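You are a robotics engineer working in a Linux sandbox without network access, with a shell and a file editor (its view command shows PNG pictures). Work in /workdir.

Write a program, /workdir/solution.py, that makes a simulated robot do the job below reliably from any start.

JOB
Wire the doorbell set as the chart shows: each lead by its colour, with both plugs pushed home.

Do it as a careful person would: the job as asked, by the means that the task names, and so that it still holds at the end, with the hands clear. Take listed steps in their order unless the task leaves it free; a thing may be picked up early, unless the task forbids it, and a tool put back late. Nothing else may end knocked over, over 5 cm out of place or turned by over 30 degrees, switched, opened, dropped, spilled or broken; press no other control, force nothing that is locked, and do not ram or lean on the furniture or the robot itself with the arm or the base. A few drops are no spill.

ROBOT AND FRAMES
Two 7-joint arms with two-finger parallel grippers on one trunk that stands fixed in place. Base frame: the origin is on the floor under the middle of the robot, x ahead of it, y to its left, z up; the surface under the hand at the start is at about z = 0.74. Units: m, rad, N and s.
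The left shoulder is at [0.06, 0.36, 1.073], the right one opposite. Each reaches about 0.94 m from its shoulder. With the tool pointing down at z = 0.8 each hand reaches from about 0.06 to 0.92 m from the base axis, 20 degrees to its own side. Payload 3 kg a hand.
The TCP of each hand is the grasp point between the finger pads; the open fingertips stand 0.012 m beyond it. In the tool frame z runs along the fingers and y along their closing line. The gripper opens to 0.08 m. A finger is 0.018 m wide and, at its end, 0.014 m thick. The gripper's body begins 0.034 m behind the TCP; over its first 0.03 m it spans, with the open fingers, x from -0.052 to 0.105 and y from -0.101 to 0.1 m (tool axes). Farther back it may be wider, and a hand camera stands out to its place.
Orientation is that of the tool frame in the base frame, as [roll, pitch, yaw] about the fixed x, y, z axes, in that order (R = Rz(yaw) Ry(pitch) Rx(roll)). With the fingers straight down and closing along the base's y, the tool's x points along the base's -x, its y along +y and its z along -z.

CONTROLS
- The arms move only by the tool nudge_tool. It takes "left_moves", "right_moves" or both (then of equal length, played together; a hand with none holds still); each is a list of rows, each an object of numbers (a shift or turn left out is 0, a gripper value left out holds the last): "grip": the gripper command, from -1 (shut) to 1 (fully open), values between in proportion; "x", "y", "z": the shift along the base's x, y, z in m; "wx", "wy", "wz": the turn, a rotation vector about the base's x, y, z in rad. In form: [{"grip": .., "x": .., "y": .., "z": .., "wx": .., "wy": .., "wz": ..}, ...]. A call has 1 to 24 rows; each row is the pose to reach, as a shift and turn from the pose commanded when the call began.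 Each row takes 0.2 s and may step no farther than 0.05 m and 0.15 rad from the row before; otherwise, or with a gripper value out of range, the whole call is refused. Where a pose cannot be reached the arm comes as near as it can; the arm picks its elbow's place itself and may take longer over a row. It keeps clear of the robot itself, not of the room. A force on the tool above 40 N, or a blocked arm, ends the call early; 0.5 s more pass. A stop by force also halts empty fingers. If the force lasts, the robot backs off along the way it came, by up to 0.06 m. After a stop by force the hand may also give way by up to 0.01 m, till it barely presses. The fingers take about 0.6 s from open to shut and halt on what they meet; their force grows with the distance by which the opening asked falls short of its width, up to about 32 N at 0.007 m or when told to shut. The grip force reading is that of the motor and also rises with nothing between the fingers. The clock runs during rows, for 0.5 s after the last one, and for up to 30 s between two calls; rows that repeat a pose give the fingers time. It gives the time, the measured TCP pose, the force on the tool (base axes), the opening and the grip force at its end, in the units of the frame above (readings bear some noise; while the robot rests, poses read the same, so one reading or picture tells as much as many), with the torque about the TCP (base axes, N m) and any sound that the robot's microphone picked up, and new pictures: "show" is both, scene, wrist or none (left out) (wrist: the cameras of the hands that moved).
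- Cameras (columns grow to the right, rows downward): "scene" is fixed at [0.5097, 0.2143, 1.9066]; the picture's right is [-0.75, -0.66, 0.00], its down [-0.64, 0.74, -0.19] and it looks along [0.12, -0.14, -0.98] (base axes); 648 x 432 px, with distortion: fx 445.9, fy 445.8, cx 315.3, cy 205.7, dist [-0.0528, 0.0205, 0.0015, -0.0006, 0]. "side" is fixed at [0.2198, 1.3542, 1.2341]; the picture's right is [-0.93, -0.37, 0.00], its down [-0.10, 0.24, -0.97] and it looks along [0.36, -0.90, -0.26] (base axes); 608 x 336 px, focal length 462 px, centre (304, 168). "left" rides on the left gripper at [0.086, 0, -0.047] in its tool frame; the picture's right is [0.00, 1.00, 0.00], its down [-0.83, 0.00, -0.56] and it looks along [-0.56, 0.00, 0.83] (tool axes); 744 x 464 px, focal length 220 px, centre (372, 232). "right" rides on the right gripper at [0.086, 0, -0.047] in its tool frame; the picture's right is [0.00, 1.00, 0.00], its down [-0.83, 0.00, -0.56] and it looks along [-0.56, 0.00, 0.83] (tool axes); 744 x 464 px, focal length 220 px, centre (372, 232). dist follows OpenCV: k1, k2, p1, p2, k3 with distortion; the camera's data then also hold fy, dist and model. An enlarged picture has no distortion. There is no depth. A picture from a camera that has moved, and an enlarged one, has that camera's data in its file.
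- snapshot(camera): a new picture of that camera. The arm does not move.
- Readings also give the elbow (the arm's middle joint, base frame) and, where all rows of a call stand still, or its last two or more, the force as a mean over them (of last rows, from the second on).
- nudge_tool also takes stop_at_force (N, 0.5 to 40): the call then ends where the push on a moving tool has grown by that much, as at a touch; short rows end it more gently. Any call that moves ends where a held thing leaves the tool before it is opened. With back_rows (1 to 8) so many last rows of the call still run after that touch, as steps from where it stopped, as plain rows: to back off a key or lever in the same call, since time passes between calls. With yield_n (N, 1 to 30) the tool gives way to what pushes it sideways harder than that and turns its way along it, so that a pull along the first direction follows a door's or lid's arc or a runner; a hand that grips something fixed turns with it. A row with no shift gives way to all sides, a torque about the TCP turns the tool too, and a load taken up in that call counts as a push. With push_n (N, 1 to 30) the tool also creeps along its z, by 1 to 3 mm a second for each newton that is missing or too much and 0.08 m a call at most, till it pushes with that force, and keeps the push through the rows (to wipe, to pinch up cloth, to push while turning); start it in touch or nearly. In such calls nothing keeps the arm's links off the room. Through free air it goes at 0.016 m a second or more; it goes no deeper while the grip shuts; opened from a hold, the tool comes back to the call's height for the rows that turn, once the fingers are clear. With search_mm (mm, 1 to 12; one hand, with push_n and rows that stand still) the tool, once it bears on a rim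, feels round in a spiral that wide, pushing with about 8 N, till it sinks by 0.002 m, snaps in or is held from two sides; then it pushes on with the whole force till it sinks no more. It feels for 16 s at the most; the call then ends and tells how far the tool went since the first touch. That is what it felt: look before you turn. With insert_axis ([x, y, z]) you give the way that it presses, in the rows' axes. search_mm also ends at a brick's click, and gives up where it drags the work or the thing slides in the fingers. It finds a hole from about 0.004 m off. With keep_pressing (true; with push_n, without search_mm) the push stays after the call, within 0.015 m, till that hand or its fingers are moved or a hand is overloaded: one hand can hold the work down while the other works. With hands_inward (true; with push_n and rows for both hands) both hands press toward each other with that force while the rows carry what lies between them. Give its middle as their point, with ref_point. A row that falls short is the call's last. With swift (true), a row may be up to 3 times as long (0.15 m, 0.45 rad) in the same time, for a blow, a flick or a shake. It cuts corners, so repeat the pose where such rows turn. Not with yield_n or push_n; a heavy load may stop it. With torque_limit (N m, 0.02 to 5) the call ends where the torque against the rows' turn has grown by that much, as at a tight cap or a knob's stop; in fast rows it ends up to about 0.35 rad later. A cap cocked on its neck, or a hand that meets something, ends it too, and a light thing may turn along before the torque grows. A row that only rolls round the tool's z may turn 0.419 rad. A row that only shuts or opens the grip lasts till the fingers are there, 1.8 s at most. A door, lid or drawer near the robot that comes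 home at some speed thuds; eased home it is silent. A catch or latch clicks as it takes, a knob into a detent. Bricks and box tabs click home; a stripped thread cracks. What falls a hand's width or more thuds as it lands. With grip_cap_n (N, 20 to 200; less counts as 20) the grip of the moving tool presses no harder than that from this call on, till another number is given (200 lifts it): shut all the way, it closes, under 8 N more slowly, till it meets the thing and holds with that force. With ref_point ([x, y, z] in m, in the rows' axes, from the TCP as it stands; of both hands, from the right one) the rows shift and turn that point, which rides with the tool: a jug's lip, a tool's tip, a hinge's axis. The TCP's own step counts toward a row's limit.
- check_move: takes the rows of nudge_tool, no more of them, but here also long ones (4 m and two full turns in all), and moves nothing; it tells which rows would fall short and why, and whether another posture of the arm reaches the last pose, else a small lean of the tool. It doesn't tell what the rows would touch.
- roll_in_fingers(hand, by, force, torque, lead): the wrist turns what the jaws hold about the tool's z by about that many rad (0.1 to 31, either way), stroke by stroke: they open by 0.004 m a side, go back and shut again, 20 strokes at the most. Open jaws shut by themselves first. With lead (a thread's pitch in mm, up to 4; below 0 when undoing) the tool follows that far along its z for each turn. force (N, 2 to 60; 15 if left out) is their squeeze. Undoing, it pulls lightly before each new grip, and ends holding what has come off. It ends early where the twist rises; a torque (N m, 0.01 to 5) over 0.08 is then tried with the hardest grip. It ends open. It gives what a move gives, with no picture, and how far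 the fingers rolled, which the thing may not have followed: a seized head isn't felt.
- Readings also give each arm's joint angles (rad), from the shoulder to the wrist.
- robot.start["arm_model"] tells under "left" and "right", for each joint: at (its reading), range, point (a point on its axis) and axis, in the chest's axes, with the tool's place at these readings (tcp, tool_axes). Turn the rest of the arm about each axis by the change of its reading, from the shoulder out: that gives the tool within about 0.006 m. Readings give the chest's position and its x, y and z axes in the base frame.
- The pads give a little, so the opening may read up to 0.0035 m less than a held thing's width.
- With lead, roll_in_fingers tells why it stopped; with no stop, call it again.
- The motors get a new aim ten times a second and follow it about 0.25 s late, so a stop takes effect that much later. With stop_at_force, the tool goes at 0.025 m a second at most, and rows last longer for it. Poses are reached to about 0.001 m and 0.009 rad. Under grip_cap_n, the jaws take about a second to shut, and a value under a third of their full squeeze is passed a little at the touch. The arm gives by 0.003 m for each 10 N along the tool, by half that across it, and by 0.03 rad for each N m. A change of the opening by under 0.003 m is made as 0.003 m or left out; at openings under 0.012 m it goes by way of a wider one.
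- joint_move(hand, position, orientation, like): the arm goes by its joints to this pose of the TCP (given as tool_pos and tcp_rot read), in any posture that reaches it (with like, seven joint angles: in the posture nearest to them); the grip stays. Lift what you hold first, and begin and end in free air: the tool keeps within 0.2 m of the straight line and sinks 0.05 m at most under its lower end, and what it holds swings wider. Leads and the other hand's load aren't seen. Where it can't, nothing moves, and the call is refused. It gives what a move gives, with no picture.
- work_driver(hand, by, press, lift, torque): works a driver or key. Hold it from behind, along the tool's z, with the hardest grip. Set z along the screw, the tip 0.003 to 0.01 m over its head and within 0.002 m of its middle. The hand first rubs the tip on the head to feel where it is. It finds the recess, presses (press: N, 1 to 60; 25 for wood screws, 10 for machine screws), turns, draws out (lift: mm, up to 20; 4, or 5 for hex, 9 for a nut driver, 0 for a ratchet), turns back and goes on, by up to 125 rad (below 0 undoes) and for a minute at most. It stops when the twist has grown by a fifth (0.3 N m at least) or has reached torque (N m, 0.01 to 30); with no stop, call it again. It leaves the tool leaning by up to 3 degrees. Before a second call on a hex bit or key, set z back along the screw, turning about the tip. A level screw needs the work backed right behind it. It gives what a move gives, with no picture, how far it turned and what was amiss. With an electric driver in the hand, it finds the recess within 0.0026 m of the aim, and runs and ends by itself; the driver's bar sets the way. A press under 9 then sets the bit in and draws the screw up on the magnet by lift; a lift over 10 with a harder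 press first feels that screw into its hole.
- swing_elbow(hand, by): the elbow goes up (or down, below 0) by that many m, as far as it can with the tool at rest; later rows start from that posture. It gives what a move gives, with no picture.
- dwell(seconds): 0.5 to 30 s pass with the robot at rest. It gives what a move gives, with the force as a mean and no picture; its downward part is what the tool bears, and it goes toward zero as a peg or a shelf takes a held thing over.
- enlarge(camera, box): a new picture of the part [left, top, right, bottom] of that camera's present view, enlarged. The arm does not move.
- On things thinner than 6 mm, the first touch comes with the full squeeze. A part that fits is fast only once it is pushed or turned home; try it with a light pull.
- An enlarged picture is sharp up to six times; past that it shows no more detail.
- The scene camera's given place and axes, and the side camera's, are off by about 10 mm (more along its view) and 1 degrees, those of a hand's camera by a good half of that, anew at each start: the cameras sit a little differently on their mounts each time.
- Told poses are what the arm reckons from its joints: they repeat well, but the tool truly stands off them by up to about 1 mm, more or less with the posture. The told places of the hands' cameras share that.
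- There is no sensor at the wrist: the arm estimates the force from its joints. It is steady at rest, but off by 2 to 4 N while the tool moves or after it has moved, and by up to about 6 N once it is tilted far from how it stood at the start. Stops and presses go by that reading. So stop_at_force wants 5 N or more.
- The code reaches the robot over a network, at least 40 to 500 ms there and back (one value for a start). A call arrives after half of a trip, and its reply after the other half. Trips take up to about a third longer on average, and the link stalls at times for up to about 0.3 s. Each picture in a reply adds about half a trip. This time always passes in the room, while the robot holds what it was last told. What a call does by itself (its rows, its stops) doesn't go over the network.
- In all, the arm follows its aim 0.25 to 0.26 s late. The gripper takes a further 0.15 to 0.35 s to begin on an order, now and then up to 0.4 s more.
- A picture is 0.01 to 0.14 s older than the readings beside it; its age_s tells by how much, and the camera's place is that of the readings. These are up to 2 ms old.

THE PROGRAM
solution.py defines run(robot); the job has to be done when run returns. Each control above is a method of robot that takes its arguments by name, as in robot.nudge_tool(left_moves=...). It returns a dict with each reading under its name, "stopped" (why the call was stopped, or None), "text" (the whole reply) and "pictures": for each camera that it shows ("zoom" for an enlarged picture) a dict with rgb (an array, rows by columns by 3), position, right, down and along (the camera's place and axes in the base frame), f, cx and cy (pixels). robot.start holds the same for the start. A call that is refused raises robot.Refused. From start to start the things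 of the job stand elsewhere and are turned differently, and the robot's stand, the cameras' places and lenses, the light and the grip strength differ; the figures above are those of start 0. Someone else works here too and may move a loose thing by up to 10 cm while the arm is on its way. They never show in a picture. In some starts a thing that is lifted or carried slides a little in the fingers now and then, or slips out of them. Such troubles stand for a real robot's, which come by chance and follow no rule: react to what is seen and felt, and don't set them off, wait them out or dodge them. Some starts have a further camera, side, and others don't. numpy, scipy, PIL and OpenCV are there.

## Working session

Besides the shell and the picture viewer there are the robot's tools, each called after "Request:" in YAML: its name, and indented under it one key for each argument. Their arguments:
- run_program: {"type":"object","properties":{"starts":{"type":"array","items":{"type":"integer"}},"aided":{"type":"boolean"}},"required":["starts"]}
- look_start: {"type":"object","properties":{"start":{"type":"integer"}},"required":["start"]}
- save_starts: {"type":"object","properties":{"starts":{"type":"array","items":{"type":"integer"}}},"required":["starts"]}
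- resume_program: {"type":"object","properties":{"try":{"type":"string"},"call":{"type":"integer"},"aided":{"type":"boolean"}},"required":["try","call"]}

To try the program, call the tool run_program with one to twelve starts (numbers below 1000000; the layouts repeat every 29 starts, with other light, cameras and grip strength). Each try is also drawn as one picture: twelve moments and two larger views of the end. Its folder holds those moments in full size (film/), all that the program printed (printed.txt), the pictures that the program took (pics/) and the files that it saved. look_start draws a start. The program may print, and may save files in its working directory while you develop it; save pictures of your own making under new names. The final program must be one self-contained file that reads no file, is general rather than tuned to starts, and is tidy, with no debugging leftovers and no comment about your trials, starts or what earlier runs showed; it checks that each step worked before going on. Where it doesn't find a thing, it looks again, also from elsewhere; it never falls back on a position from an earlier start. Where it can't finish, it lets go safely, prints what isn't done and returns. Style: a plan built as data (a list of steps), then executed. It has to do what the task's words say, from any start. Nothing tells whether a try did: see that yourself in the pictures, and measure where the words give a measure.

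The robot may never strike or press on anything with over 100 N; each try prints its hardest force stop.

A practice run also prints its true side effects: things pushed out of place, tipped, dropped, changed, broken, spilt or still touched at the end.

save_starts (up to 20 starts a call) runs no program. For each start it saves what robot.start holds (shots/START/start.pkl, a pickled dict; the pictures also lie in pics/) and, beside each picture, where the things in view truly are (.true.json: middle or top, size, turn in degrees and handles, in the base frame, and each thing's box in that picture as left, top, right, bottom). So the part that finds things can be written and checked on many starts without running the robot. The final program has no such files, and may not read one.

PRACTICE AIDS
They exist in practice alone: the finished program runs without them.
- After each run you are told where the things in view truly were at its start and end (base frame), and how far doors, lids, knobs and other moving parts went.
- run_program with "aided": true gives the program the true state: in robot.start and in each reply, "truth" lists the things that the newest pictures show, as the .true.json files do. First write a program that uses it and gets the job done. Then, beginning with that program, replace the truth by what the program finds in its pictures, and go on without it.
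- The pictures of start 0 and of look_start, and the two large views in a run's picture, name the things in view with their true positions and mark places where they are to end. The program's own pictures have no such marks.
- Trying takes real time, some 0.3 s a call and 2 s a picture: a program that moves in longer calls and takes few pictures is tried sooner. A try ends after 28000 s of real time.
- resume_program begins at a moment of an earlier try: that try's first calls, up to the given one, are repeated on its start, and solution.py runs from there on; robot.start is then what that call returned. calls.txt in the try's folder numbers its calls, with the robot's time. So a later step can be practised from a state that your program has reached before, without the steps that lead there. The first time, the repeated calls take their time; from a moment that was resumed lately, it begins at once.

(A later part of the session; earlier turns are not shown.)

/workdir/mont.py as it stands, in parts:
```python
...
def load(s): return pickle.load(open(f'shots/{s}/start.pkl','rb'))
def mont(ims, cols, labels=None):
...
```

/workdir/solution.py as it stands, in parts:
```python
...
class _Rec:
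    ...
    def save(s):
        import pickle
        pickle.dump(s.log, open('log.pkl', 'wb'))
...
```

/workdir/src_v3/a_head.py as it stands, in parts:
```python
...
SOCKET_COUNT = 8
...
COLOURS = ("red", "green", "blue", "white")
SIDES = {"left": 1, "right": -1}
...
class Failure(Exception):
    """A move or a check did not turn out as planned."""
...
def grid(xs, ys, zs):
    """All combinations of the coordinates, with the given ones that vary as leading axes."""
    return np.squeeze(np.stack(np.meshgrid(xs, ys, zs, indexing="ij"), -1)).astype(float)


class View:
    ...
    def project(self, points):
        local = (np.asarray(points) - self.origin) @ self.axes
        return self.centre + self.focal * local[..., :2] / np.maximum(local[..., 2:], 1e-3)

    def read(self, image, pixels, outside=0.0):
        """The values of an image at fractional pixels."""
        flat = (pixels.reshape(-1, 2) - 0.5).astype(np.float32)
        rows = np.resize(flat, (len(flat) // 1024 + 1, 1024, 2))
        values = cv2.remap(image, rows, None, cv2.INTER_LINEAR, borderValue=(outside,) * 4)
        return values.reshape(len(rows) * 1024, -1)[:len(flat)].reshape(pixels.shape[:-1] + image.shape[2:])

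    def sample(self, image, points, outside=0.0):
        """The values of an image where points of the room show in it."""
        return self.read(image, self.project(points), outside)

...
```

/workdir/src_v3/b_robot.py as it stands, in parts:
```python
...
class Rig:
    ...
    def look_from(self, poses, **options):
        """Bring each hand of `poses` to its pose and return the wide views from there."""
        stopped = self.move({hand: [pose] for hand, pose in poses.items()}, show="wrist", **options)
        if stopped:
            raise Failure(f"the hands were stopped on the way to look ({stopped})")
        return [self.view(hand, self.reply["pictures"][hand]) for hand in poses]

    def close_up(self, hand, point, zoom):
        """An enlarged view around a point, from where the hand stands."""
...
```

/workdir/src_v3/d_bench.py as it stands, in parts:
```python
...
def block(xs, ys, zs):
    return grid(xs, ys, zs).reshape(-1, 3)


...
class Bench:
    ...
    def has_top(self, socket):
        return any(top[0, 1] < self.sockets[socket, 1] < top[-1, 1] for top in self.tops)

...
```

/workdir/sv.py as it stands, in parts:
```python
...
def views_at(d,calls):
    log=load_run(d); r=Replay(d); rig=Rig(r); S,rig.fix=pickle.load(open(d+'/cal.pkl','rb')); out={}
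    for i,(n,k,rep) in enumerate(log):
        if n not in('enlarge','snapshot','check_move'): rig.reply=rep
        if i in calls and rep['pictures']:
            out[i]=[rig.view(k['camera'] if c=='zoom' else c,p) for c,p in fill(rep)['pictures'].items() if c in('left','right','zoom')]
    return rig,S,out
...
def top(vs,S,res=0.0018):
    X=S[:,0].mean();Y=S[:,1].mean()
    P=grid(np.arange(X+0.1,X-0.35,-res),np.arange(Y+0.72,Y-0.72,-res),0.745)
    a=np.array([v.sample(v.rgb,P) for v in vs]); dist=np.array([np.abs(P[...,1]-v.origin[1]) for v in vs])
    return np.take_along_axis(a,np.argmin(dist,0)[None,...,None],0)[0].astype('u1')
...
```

```bash
cd /workdir && ls runs | tr '\n' ' '; cat ld.py rp.py mont.py; ls runs/008_start*/pics | head -30; grep -n "chart\|zoom\|close_up" runs/008_start*/solution.py | grep -v '^.*#' | head -20
```

```text
003_start1 004_start1 005_start1 006_start1 007_start0 007_start15 007_start16 007_start20 007_start23 007_start3 007_start4 007_start8 008_start0 008_start11 008_start16 008_start20 008_start23 008_start3 008_start4 008_start8 009_start16 009_start4 010_start0 010_start1 010_start11 010_start16 010_start2 010_start20 010_start23 010_start27 010_start3 010_start4 010_start5 010_start8 011_start0 011_start1 011_start11 011_start17 011_start20 011_start23 011_start27 011_start3 011_start4 011_start5 011_start7 011_start8 012_start0 012_start1 012_start11 012_start17 012_start20 012_start23 012_start27 012_start3 012_start4 012_start5 012_start7 012_start8 from rp import *
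def views_of(d,G):
    r=Replay(d); rig=G['Rig'](r)
    S,rig.fix=pickle.load(open(d+'/cal.pkl','rb'))
    out=[]; hand=None
    for i,(n,k,rep) in enumerate(r.log[1:],1):
        if n!='enlarge': rig.reply=rep
        if not rep['pictures']: continue
        f=fill(rep)
        for c,p in f['pictures'].items():
            if c in('left','right','zoom'):
                v=rig.view(k['camera'] if c=='zoom' else c,p); v.kind=c; v.call=i; v.file=p['file']; out.append(v)
    truth={}
    for n,k,rep in r.log:
        for t in rep.get('truth',[]) or []:
            if 'plug' in t['name']:
                L=truth.setdefault(t['name'].split()[0],[])
                if all(np.linalg.norm(np.array(t['centre'])-c)>0.005 for c in L): L.append(np.array(t['centre']))
    return rig,S,out,truth
"""offline replay helpers"""
import pickle, glob, os, re, json, numpy as np, cv2
def load_run(d):
    log=pickle.load(open(d+'/log.pkl','rb'))
    files=sorted(glob.glob(d+'/pics/*.png'))
    byc={}
    for f in files:
        c=re.match(r'\d+_(.*)\.png',os.path.basename(f)).group(1)
        byc.setdefault(c,[]).append(f)
    for n,k,r in log:
        for c,p in r['pictures'].items():
            p['file']=byc[c].pop(0)
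    return log
def fill(r):
    r=dict(r); r['pictures']={c:dict(p,rgb=cv2.imread(p['file'])[...,::-1].copy()) for c,p in r['pictures'].items()}
    return r
class Refused(Exception): pass
class End(Exception): pass
class Replay:
    """plays back a log; calls are assumed to come in the same order"""
    Refused=Refused
    def __init__(s,d):
        s.log=load_run(d); s.i=1; s.start=fill(s.log[0][2])
    def __getattr__(s,name):
        def call(**kw):
            if s.i>=len(s.log): raise End()
            n,k,r=s.log[s.i]; s.i+=1
            assert n==name,(n,name,s.i)
            return fill(r)
        return call
def src(*names):
    g={}
    for n in names: exec(compile(open('src/'+n+'.py').read(),'src/'+n+'.py','exec'),g)
    return g
import sys, cv2, numpy as np, pickle
def load(s): return pickle.load(open(f'shots/{s}/start.pkl','rb'))
def mont(ims, cols, labels=None):
    h=max(i.shape[0] for i in ims); w=max(i.shape[1] for i in ims)
    rows=(len(ims)+cols-1)//cols
    out=np.zeros((rows*h,cols*w,3),np.uint8)
    for k,i in enumerate(ims):
        i=i.copy()
        if labels: cv2.putText(i,str(labels[k]),(5,22),0,0.8,(255,0,255),2)
        out[k//cols*h:k//cols*h+i.shape[0],k%cols*w:k%cols*w+i.shape[1]]=i
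    return out
def save(n,im): cv2.imwrite(n,im[...,::-1])
if __name__=='__main__':
    for a in range(0,30,9):
        ss=list(range(a,min(a+9,40)))
        save(f'view/scene{a}.png',mont([load(s)['pictures']['scene']['rgb'] for s in ss],3,ss))
runs/008_start0/pics:
000_left.json
000_left.png
000_right.json
000_right.png
000_scene.json
000_scene.png
000_side.json
000_side.png
001_left.json
001_left.png
001_right.json
001_right.png
002_left.json
002_left.png
002_right.json
002_right.png
004_left.json
004_left.png
004_right.json
004_right.png
005_left.json
005_left.png
005_right.json
005_right.png
006_left.json
006_left.png
006_right.json
006_right.png
008_left.json
runs/008_start0/solution.py:1:"""Wire the doorbell set as its chart shows.
runs/008_start0/solution.py:3:The hands first calibrate their cameras on the brass rings of the sockets and read the chart. The
runs/008_start0/solution.py:207:    def close_up(self, hand, point, zoom):
runs/008_start0/solution.py:212:        half = size / (2 * zoom)
runs/008_start0/solution.py:215:        return self.view(hand, self.robot.enlarge(camera=hand, box=box)["pictures"]["zoom"])
runs/008_start0/solution.py:373:        rig.close_up('left',(X+0.22,Y,0.87),2.0)
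runs/008_start0/solution.py:383:                rig.close_up(hand,P,2.5)
runs/008_start0/solution.py:385:                rig.close_up(hand,P,2.5)
runs/008_start11/solution.py:1:"""Wire the doorbell set as its chart shows.
runs/008_start11/solution.py:3:The hands first calibrate their cameras on the brass rings of the sockets and read the chart. The
runs/008_start11/solution.py:207:    def close_up(self, hand, point, zoom):
runs/008_start11/solution.py:212:        half = size / (2 * zoom)
runs/008_start11/solution.py:215:        return self.view(hand, self.robot.enlarge(camera=hand, box=box)["pictures"]["zoom"])
runs/008_start11/solution.py:373:        rig.close_up('left',(X+0.22,Y,0.87),2.0)
runs/008_start11/solution.py:383:                rig.close_up(hand,P,2.5)
runs/008_start11/solution.py:385:                rig.close_up(hand,P,2.5)
runs/008_start16/solution.py:1:"""Wire the doorbell set as its chart shows.
runs/008_start16/solution.py:3:The hands first calibrate their cameras on the brass rings of the sockets and read the chart. The
runs/008_start16/solution.py:207:    def close_up(self, hand, point, zoom):
runs/008_start16/solution.py:212:        half = size / (2 * zoom)
```

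```bash
cd /workdir && sed -n 366,376p runs/008_start0/solution.py; cat > t35.py <<'E'
from sv import *
import glob
ims=[]
for d in ['runs/008_start0','runs/008_start20']:
    rig,S,out=views_at(d,[7,8]); 
    ims+= [v.rgb.astype('u1') for v in out[8]]+[v.rgb.astype('u1') for v in out[7][:1]]
    print(out[8][0].rgb.shape,out[8][0].focal,out[8][0].origin-[S[0,0],S[:,1].mean(),0])
save('view/a.png',mont(ims,2))
E
python t35.py; python - <<'E'
import json,glob
T=json.load(open(glob.glob('/workdir/shots/0/pics/*scene.true.json')[0]))
for t in T['things']:
    if 'lead' not in t['name'] and 'plug' not in t['name'] and 'socket' not in t['name']: print(t)
E
```

```text
    try:
        rig=Rig(rec)
        S,views=find_sockets(rig)
        print(S.T); print(rig.fix)
        X=S[:,0].mean(); Y=S[:,1].mean()
        pickle.dump((S,rig.fix),open('cal.pkl','wb'))
        rig.look_from({h:(X-0.13,Y+s*0.2,0.97,0,0.85) for h,s in SIDES.items()})
        rig.close_up('left',(X+0.22,Y,0.87),2.0)
        rig.look_from({h:(X-0.082,Y+s*0.22,0.94,0,-0.3) for h,s in SIDES.items()})
        truth=[t for t in rig.reply['truth'] if 'plug' in t['name']]
        for hand,cols in (('left',('white','blue')),('right',('red','green'))):
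(464, 744, 3) 439.4 [-0.21735291  0.19957131  0.93483713]
(464, 744, 3) 439.4 [-0.23152908  0.2037401   0.93840616]
```

View /workdir/view/a.png

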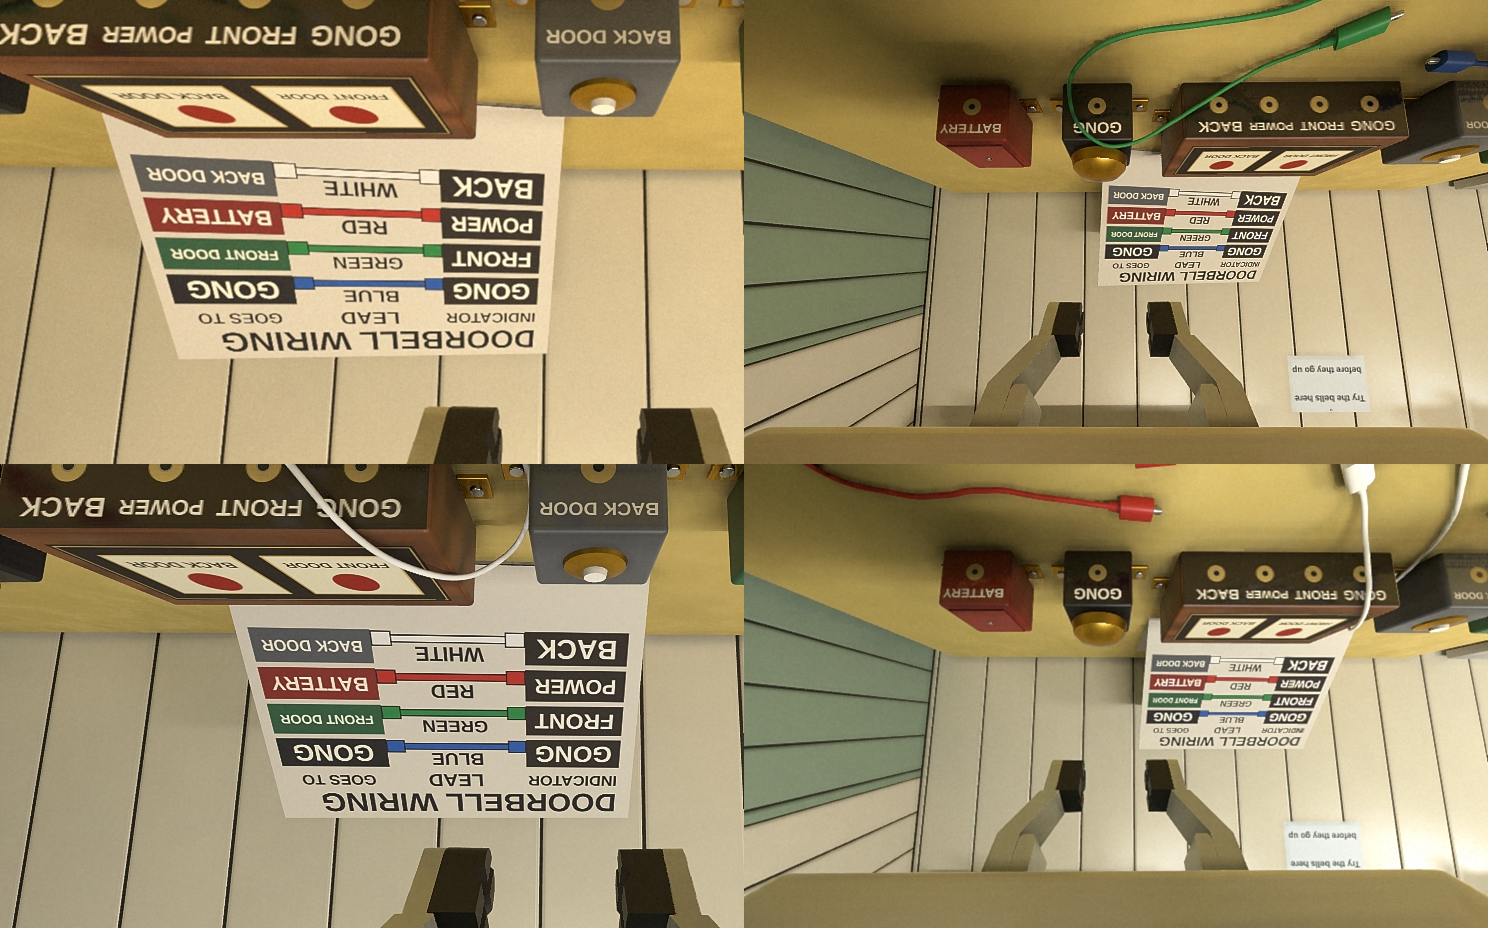

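```bash
cd /workdir && cat > src/c_chart.py <<'E'
# ---------------------------------------------------------------- reading the chart

def name_plates(paper):
    """The dark plates on a picture of the chart, each as its middle, size and slope, in two columns from the top."""
    light = cv2.GaussianBlur(paper, (0, 0), 1).min(2)
    dark = np.uint8(light < 0.6 * ndimage.percentile_filter(light[::4, ::4], 85, 31).repeat(4, 0).repeat(4, 1))
    solid = np.uint8(ndimage.binary_fill_holes(dark))
    solid = cv2.morphologyEx(solid, cv2.MORPH_OPEN, np.ones((17, 17), np.uint8))
    return dark, solid
E
cat > t35.py <<'E'
from sv import *
import glob
exec(open('src/c_chart.py').read())
ims=[]
for d in sorted(glob.glob('runs/008_*')):
    rig,S,out=views_at(d,[7,8]); v=out[8][0]
    P=grid(S[0,0]+0.27,S[:,1].mean()-np.arange(-320,320)*0.0007,1.0-np.arange(320)*0.0007).transpose(1,0,2)
    im=v.sample(v.rgb,P); ims.append(cv2.resize(im.astype('u1'),None,fx=0.7,fy=0.7,interpolation=cv2.INTER_AREA))
save('view/a.png',mont(ims,4))
E
python t35.py
```

```text
(no output)
```

View /workdir/view/a.png

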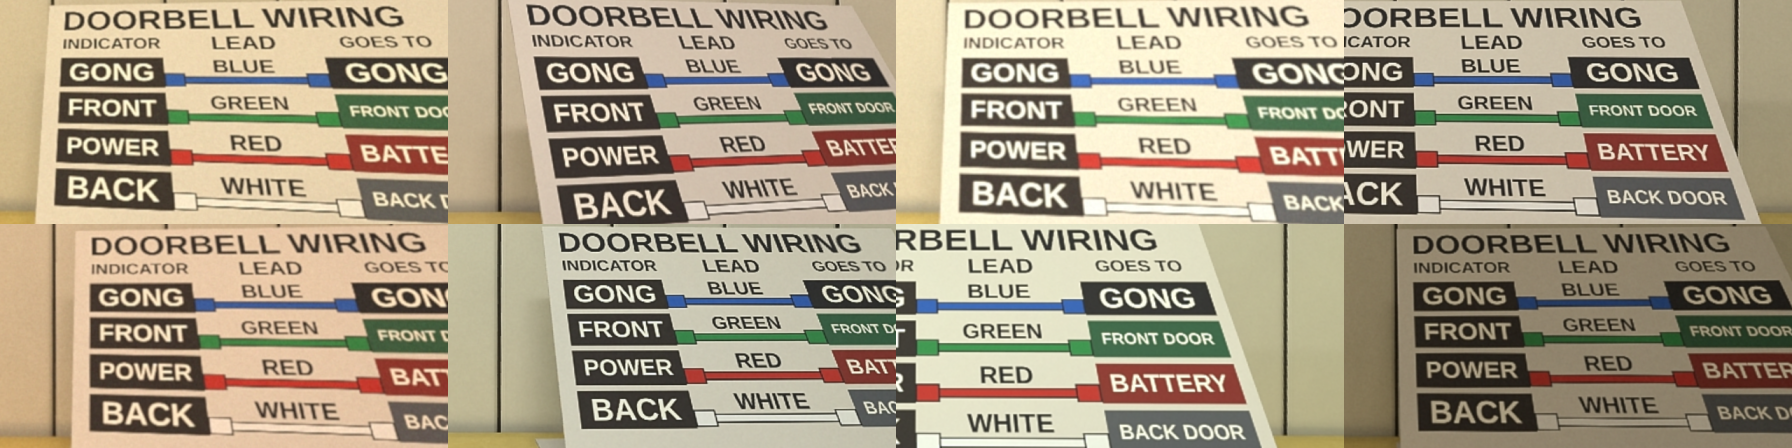

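```bash
cd /workdir && cat > src/c_chart.py <<'E'
# ---------------------------------------------------------------- reading the chart

def upright(view, x, ys, zs):
    """What a view shows of an upright plane across the base's x, as a picture that reads from left to right."""
    return view.sample(view.rgb, grid(x, ys[::-1], zs[::-1]).transpose(1, 0, 2))


def name_plates(picture):
    """The dark plates in a picture of the chart at 1 mm a pixel, each as its middle and its light word."""
    grey = picture.mean(2)
    dark = grey < 0.65 * ndimage.maximum_filter(cv2.GaussianBlur(grey, (0, 0), 2), 61)
    solid = cv2.morphologyEx(np.uint8(ndimage.binary_fill_holes(dark)), cv2.MORPH_OPEN, np.ones((19, 5), np.uint8))
    frame, plates = np.float32([(-4, -4), (132, -4), (132, 36), (-4, 36)]), []
    for contour in cv2.findContours(solid, cv2.RETR_EXTERNAL, cv2.CHAIN_APPROX_NONE)[0]:
        points = np.float32(contour[:, 0])
        corners = points[np.argmax(points @ [[-1, 1, 1, -1], [-2, -2, 2, 2]], axis=0)]
        width, height = np.linalg.norm(corners[[1, 3]] - corners[0], axis=1)
        if 60 < width < 190 and 2.2 < width / max(height, 1) < 5.5 and cv2.contourArea(contour) < 1.2 * width * height:
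            plate = cv2.warpPerspective(grey, cv2.getPerspectiveTransform(corners, frame), (128, 32))
            letters = plate > (np.percentile(plate, 20) + np.percentile(plate, 97)) / 2
            left, top, across, down = cv2.boundingRect(np.uint8(letters))
            if plate.std() > 0.12 * plate.mean() and across > 60:
                plates.append((corners.mean(0), plate[max(top - 2, 0):top + down + 2, max(left - 2, 0):left + across + 2]))
    return plates


def socket_label(views, socket):
    """The writing over a socket, at 0.4 mm a pixel, from the view that shows it largest."""
    middle = socket + (0, 0, 0.025)
    view = max(views, key=lambda view: np.prod(np.ptp(view.project(middle + block(0, (-0.01, 0.01), (-0.01, 0.01))), axis=0))
               * (view.origin[0] - socket[0]) ** 2 / np.sum((view.origin - middle) ** 2) ** 1.5
               * np.all(np.abs(view.project(middle) - view.centre) < 0.8 * view.centre))
    return upright(view, socket[0], socket[1] + np.arange(-0.036, 0.036, 0.0004), socket[2] + np.arange(0.011, 0.039, 0.0004)).mean(2)


def resemblance(word, label):
    """How well a word, in any size, matches a label; up to 1."""
    return max(cv2.matchTemplate(label, cv2.GaussianBlur(cv2.resize(word, (width, height)), (0, 0), 1.5), cv2.TM_CCOEFF_NORMED).max()
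               for width in range(90, 180, 4) for height in range(18, 48, 4))


def read_rows(picture, labels, indicator):
    """The sockets of each colour as a picture of the chart gives them, or None if it is not clear."""
    plates = sorted(name_plates(picture), key=lambda plate: plate[0][0])
    if len(plates) != SOCKET_COUNT:
        return None
    columns = [sorted(column, key=lambda plate: plate[0][1]) for column in (plates[:4], plates[4:])]
    named = []
    for column, sockets in zip(columns, (np.flatnonzero(indicator), np.flatnonzero(~indicator))):
        match = np.array([[resemblance(word, labels[socket]) for socket in sockets] for _, word in column])
        rows, order = linear_sum_assignment(match, maximize=True)
        dev('match', (match[rows, order] - [np.delete(match[i], order[i]).max() for i in rows]).round(2), match[rows, order].round(2))
        if np.sum(match.argmax(1) == order) < 3:
            return None
        named.append(sockets[order])
    tints = []
    for (start, _), (end, _) in zip(*columns):
        line = np.log(picture[tuple(np.int32(np.linspace(start, end, 40)[14:26, None] + block(0, np.arange(-9, 10), 0)[:, :2]).T[::-1])] + 3)
        line = np.median(line, axis=1) - np.percentile(line, 70, axis=(0, 1))
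        tints.append([*(2 * line - np.roll(line, 1, 1) - np.roll(line, 2, 1)).max(0), 0.5])
    dev('tints', np.round(tints, 1).tolist())
    if sorted(np.argmax(tints, axis=1)) != [0, 1, 2, 3]:
        return None
    return {COLOURS[colour]: (int(first), int(second)) for colour, first, second in zip(np.argmax(tints, axis=1), *named)}
E
cat > t35.py <<'E'
from sv import *
import glob,time
dev=lambda *a:print('   ',*a)
exec(open('src/c_chart.py').read())
ims=[]
W={'blue':(5,1),'green':(4,7),'red':(3,0),'white':(2,6)}
for d in sorted(glob.glob('runs/008_*')):
    rig,S,out=views_at(d,range(1,9)); vs=[v for i in range(1,7) for v in out.get(i,[])]
    labels=[socket_label(vs,s) for s in S]; ind=np.array([0,0,1,1,1,1,0,0],bool)
    ims.append(np.repeat(np.hstack(labels)[...,None],3,2).astype('u1'))
    for v in out[8]+out[7][:0]:
        t=time.time()
        pic=upright(v,S[0,0]+0.27,S[:,1].mean()+np.arange(-0.42,0.42,0.001),np.arange(0.72,1.05,0.001))
        r=read_rows(pic,labels,ind); print(d,len(name_plates(pic)),r==W,round(time.time()-t,1))
save('view/a.png',mont(ims,1))
E
python t35.py
```

```text
    match [0.3  0.41 0.33 0.36] [0.93 0.92 0.9  0.91]
    match [0.23 0.16 0.26 0.33] [0.79 0.82 0.82 0.94]
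    tints [[0.0, 0.0, 1.8, 0.5], [0.2, 1.2, 0.0, 0.5], [2.1, 0.0, 0.0, 0.5], [0.1, 0.0, 0.1, 0.5]]
runs/008_start0 8 True 5.7
    match [0.31 0.37 0.34 0.23] [0.92 0.91 0.88 0.81]
    match [0.2  0.07 0.14 0.01] [0.67 0.65 0.6  0.71]
    tints [[0.2, 0.0, 1.9, 0.5], [0.2, 1.3, 0.0, 0.5], [2.1, 0.0, 0.0, 0.5], [0.1, 0.0, 0.1, 0.5]]
runs/008_start11 8 True 5.8
runs/008_start16 9 False 0.1
runs/008_start20 9 False 0.1
    match [0.27 0.35 0.3  0.41] [0.93 0.92 0.9  0.95]
    match [0.29 0.17 0.28 0.26] [0.88 0.84 0.84 0.93]
    tints [[0.2, 0.0, 1.8, 0.5], [0.2, 1.2, 0.0, 0.5], [2.1, 0.0, 0.0, 0.5], [0.0, 0.0, 0.1, 0.5]]
runs/008_start23 8 True 5.5
    match [0.27 0.37 0.25 0.43] [0.89 0.89 0.78 0.95]
    match [ 0.29 -0.01  0.25 -0.07] [0.72 0.6  0.72 0.66]
runs/008_start3 8 False 5.6
    match [0.3  0.37 0.34 0.07] [0.92 0.91 0.89 0.64]
    match [0.36 0.29 0.31 0.01] [0.92 0.86 0.85 0.52]
    tints [[0.0, 0.0, 1.8, 0.5], [0.1, 1.3, 0.0, 0.5], [2.0, 0.0, 0.0, 0.5], [0.0, 0.1, 0.1, 0.5]]
runs/008_start4 8 True 5.4
runs/008_start8 9 False 0.1
```

View /workdir/view/a.png

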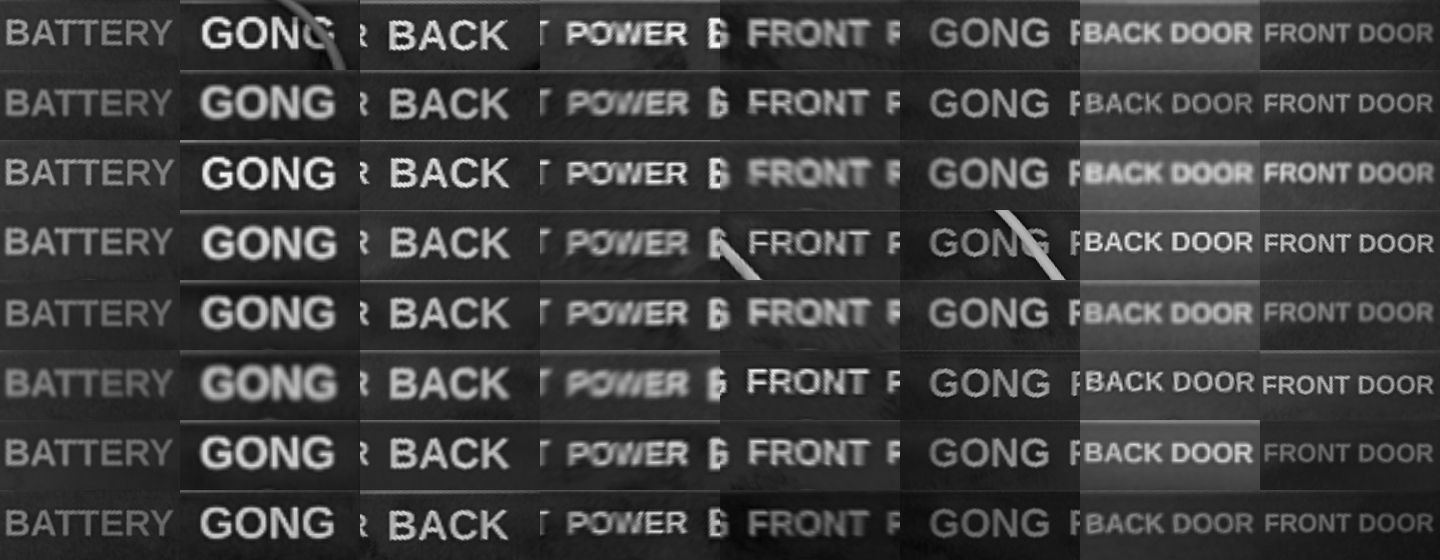

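```bash
cd /workdir && cat > t36.py <<'E'
from sv import *
import glob,time
dev=lambda *a:print('   ',*a)
exec(open('src/c_chart.py').read())
ims=[]
for d in ['runs/008_start%d'%s for s in (11,16,20,3,4,8)]:
    rig,S,out=views_at(d,[8]); v=out[8][0]
    pic=upright(v,S[0,0]+0.27,S[:,1].mean()+np.arange(-0.42,0.42,0.001),np.arange(0.72,1.05,0.001))
    pl=name_plates(pic); im=pic.astype('u1').copy()
    for m,w in pl:
        cv2.circle(im,(int(m[0]),int(m[1])),4,(255,0,255),-1)
    row=np.zeros((36,840,3),'u1')
    for i,(m,w) in enumerate(pl): row[:32,i*92:i*92+90]=cv2.resize(w,(90,32))[...,None]
    ims.append(np.vstack([im,row]))
save('view/a.png',mont(ims,2))
E
python t36.py
```

```text
(no output)
```

View /workdir/view/a.png

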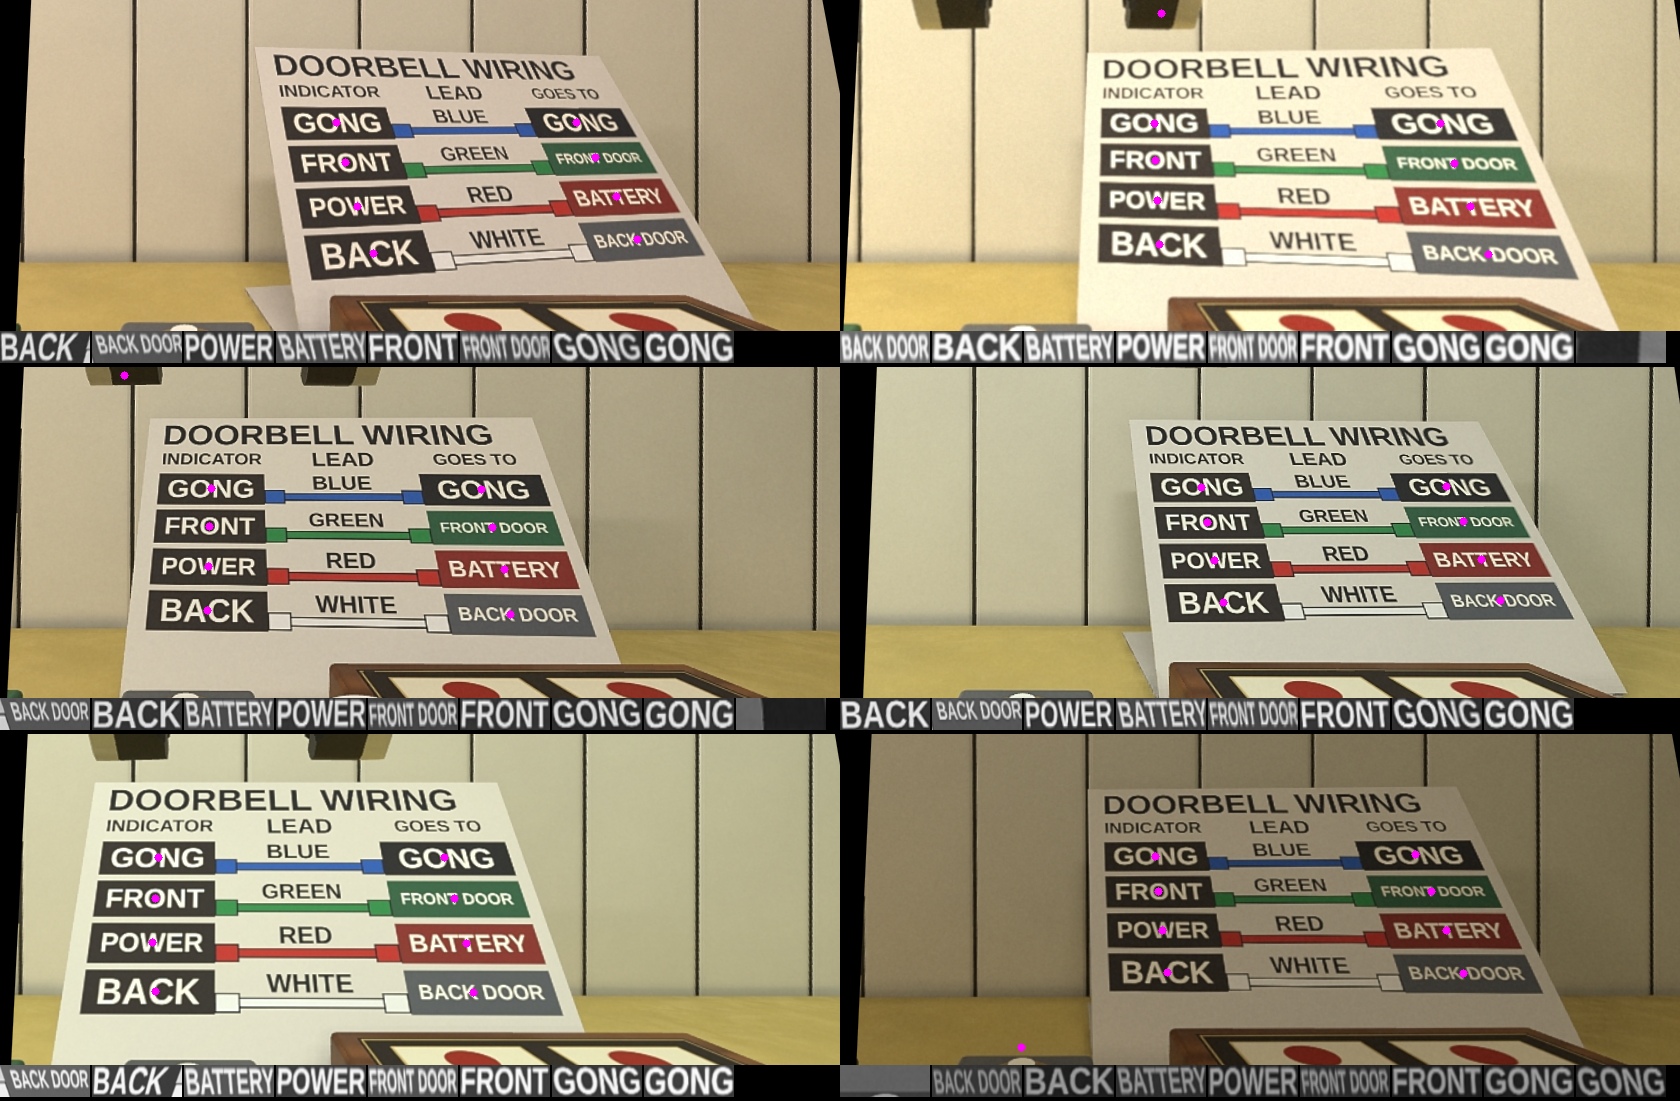

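```bash
cd /workdir && cat > src/c_chart.py <<'E'
# ---------------------------------------------------------------- reading the chart

def upright(view, x, ys, zs):
    """What a view shows of an upright plane across the base's x, as a picture that reads from left to right."""
    return view.sample(view.rgb, grid(x, ys[::-1], zs[::-1]).transpose(1, 0, 2))


def name_plates(picture):
    """The dark plates in a picture of the chart at 1 mm a pixel, each as its middle and its light word."""
    grey = picture.mean(2)
    dark = grey < 0.65 * ndimage.maximum_filter(cv2.GaussianBlur(grey, (0, 0), 2), 61)
    solid = ndimage.binary_fill_holes(ndimage.binary_opening(dark, np.ones((3, 3))))
    solid = np.uint8(ndimage.binary_opening(solid, np.ones((21, 5))))
    frame, plates = np.float32([(-4, -4), (132, -4), (132, 36), (-4, 36)]), []
    for contour in cv2.findContours(solid, cv2.RETR_EXTERNAL, cv2.CHAIN_APPROX_NONE)[0]:
        points = np.float32(contour[:, 0])
        corners = points[np.argmax(points @ [[-1, 1, 1, -1], [-2, -2, 2, 2]], axis=0)]
        width, height = np.linalg.norm(corners[[1, 3]] - corners[0], axis=1)
        if 60 < width < 190 and 2.2 * height < width < 5.5 * height:
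            plate = cv2.warpPerspective(grey, cv2.getPerspectiveTransform(corners, frame), (128, 32))
            left, top, across, down = cv2.boundingRect(np.uint8(plate >= np.percentile(plate, (20, 97)).mean()))
            plates.append((corners.mean(0), plate[max(top - 2, 0):top + down + 2, max(left - 2, 0):left + across + 2]))
    return plates


def socket_label(views, socket):
    """The writing over a socket, at 0.7 mm a pixel, from the view that shows it largest."""
    patch = socket + block(0, (-0.03, 0.03), (0.015, 0.035))[[0, 1, 3, 2]]

    def size(view):
        pixels = view.project(patch)
        return cv2.contourArea(np.float32(pixels)) * np.all(np.abs(pixels - view.centre) < view.centre)

    ys, zs = socket[1] + np.arange(-0.038, 0.038, 0.0007), socket[2] + np.arange(0.012, 0.037, 0.0007)
    return upright(max(views, key=size), socket[0], ys, zs).mean(2)


def resemblance(word, label):
    """How well a word, in any size, matches a label; up to 1."""
    sizes = itertools.product(range(60, 108, 3), range(12, 28, 3))
    return max(cv2.matchTemplate(label, cv2.resize(word, size, interpolation=cv2.INTER_AREA), cv2.TM_CCOEFF_NORMED).max()
               for size in sizes)


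def line_colour(picture, start, end):
    """The colour of the line that the chart draws between two plates."""
    columns, rows = np.int32(np.linspace(start, end, 40)[14:26, None] + block(0, np.arange(-4, 14), 0)[:, :2]).T
    logs = np.log(picture[rows, columns] + 3)
    logs = np.median(logs, axis=1) - np.percentile(logs, 70, axis=(0, 1))
    return COLOURS[np.argmax([*(logs - logs.mean(1, keepdims=True)).max(0), 0.2])]


def read_rows(picture, labels, on_indicator):
    """The two sockets of each colour as a picture of the chart gives them, or None if it is not clear."""
    plates = [(middle, np.array([resemblance(word, label) for label in labels])) for middle, word in name_plates(picture)]
    if len(plates) < SOCKET_COUNT:
        return None
    plates = sorted(sorted(plates, key=lambda plate: -plate[1].max())[:SOCKET_COUNT], key=lambda plate: plate[0][0])
    places, named = [], []
    for column, sockets in ((plates[:4], np.flatnonzero(on_indicator)), (plates[4:], np.flatnonzero(~on_indicator))):
        middles, match = map(np.array, zip(*sorted(column, key=lambda plate: plate[0][1])))
        order = linear_sum_assignment(match[:, sockets], maximize=True)[1]
        dev('match', np.round([match[i, sockets[order[i]]] - np.delete(match[i, sockets], order[i]).max() for i in range(4)], 2), match[range(4), sockets[order]].round(2))
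        if np.sum(match[:, sockets].argmax(1) == order) < 3:
            return None
        places.append(middles)
        named.append(sockets[order].tolist())
    wiring = {line_colour(picture, *ends): sockets for ends, sockets in zip(zip(*places), zip(*named))}
    return wiring if len(wiring) == len(COLOURS) else None


def read_chart(rig, bench, views):
    """Look at the chart until it can be read. Returns the two sockets of each colour."""
    labels = [socket_label(views, socket) for socket in bench.sockets]
    on_indicator = np.array([not bench.has_top(socket) for socket in range(SOCKET_COUNT)])
    middle = np.array([bench.face_x + 0.27, bench.middle_y, bench.table_z + 0.15])
    for x, y, z, zoom in ((-0.13, 0.19, 0.26, 2.0), (-0.08, 0.16, 0.23, 2.0), (-0.16, 0.24, 0.3, 1.5)):
        rig.look_from({hand: (bench.face_x + x, bench.middle_y + side * y, bench.table_z + z, -0.2 * side, 0.6)
                       for hand, side in SIDES.items()})
        for hand in SIDES:
            picture = upright(rig.close_up(hand, middle, zoom), middle[0],
                              middle[1] + np.arange(-0.42, 0.42, 0.001), middle[2] + np.arange(-0.2, 0.15, 0.001))
            wiring = read_rows(picture, labels, on_indicator)
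            if wiring:
                return wiring
    raise Failure("the chart could not be read")


E
python t35.py
```

```text
    match [0.31 0.38 0.3  0.42] [0.91 0.88 0.83 0.93]
    match [0.29 0.25 0.28 0.34] [0.74 0.81 0.78 0.88]
runs/008_start0 8 True 4.3
    match [0.38 0.34 0.32 0.48] [0.89 0.83 0.77 0.91]
    match [0.26 0.17 0.19 0.22] [0.62 0.67 0.59 0.72]
runs/008_start11 8 True 3.8
    match [0.27 0.36 0.32 0.39] [0.91 0.89 0.85 0.89]
    match [0.31 0.23 0.25 0.27] [0.77 0.85 0.75 0.85]
runs/008_start16 10 True 3.7
    match [0.04 0.35 0.3  0.45] [0.67 0.85 0.79 0.92]
    match [0.41 0.3  0.32 0.25] [0.83 0.8  0.83 0.81]
runs/008_start20 8 True 2.2
    match [0.27 0.35 0.35 0.44] [0.89 0.88 0.85 0.95]
    match [0.41 0.26 0.3  0.29] [0.84 0.87 0.82 0.89]
runs/008_start23 8 True 2.1
    match [0.22 0.38 0.32 0.45] [0.83 0.86 0.8  0.88]
    match [0.31 0.2  0.26 0.32] [0.64 0.67 0.67 0.78]
runs/008_start3 8 True 2.1
    match [0.31 0.4  0.35 0.46] [0.91 0.89 0.84 0.93]
    match [0.43 0.29 0.3  0.34] [0.87 0.83 0.8  0.92]
runs/008_start4 10 True 2.6
    match [0.27 0.39 0.37 0.47] [0.9  0.9  0.81 0.94]
    match [0.31 0.25 0.21 0.29] [0.7  0.78 0.7  0.84]
runs/008_start8 9 True 2.4
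```

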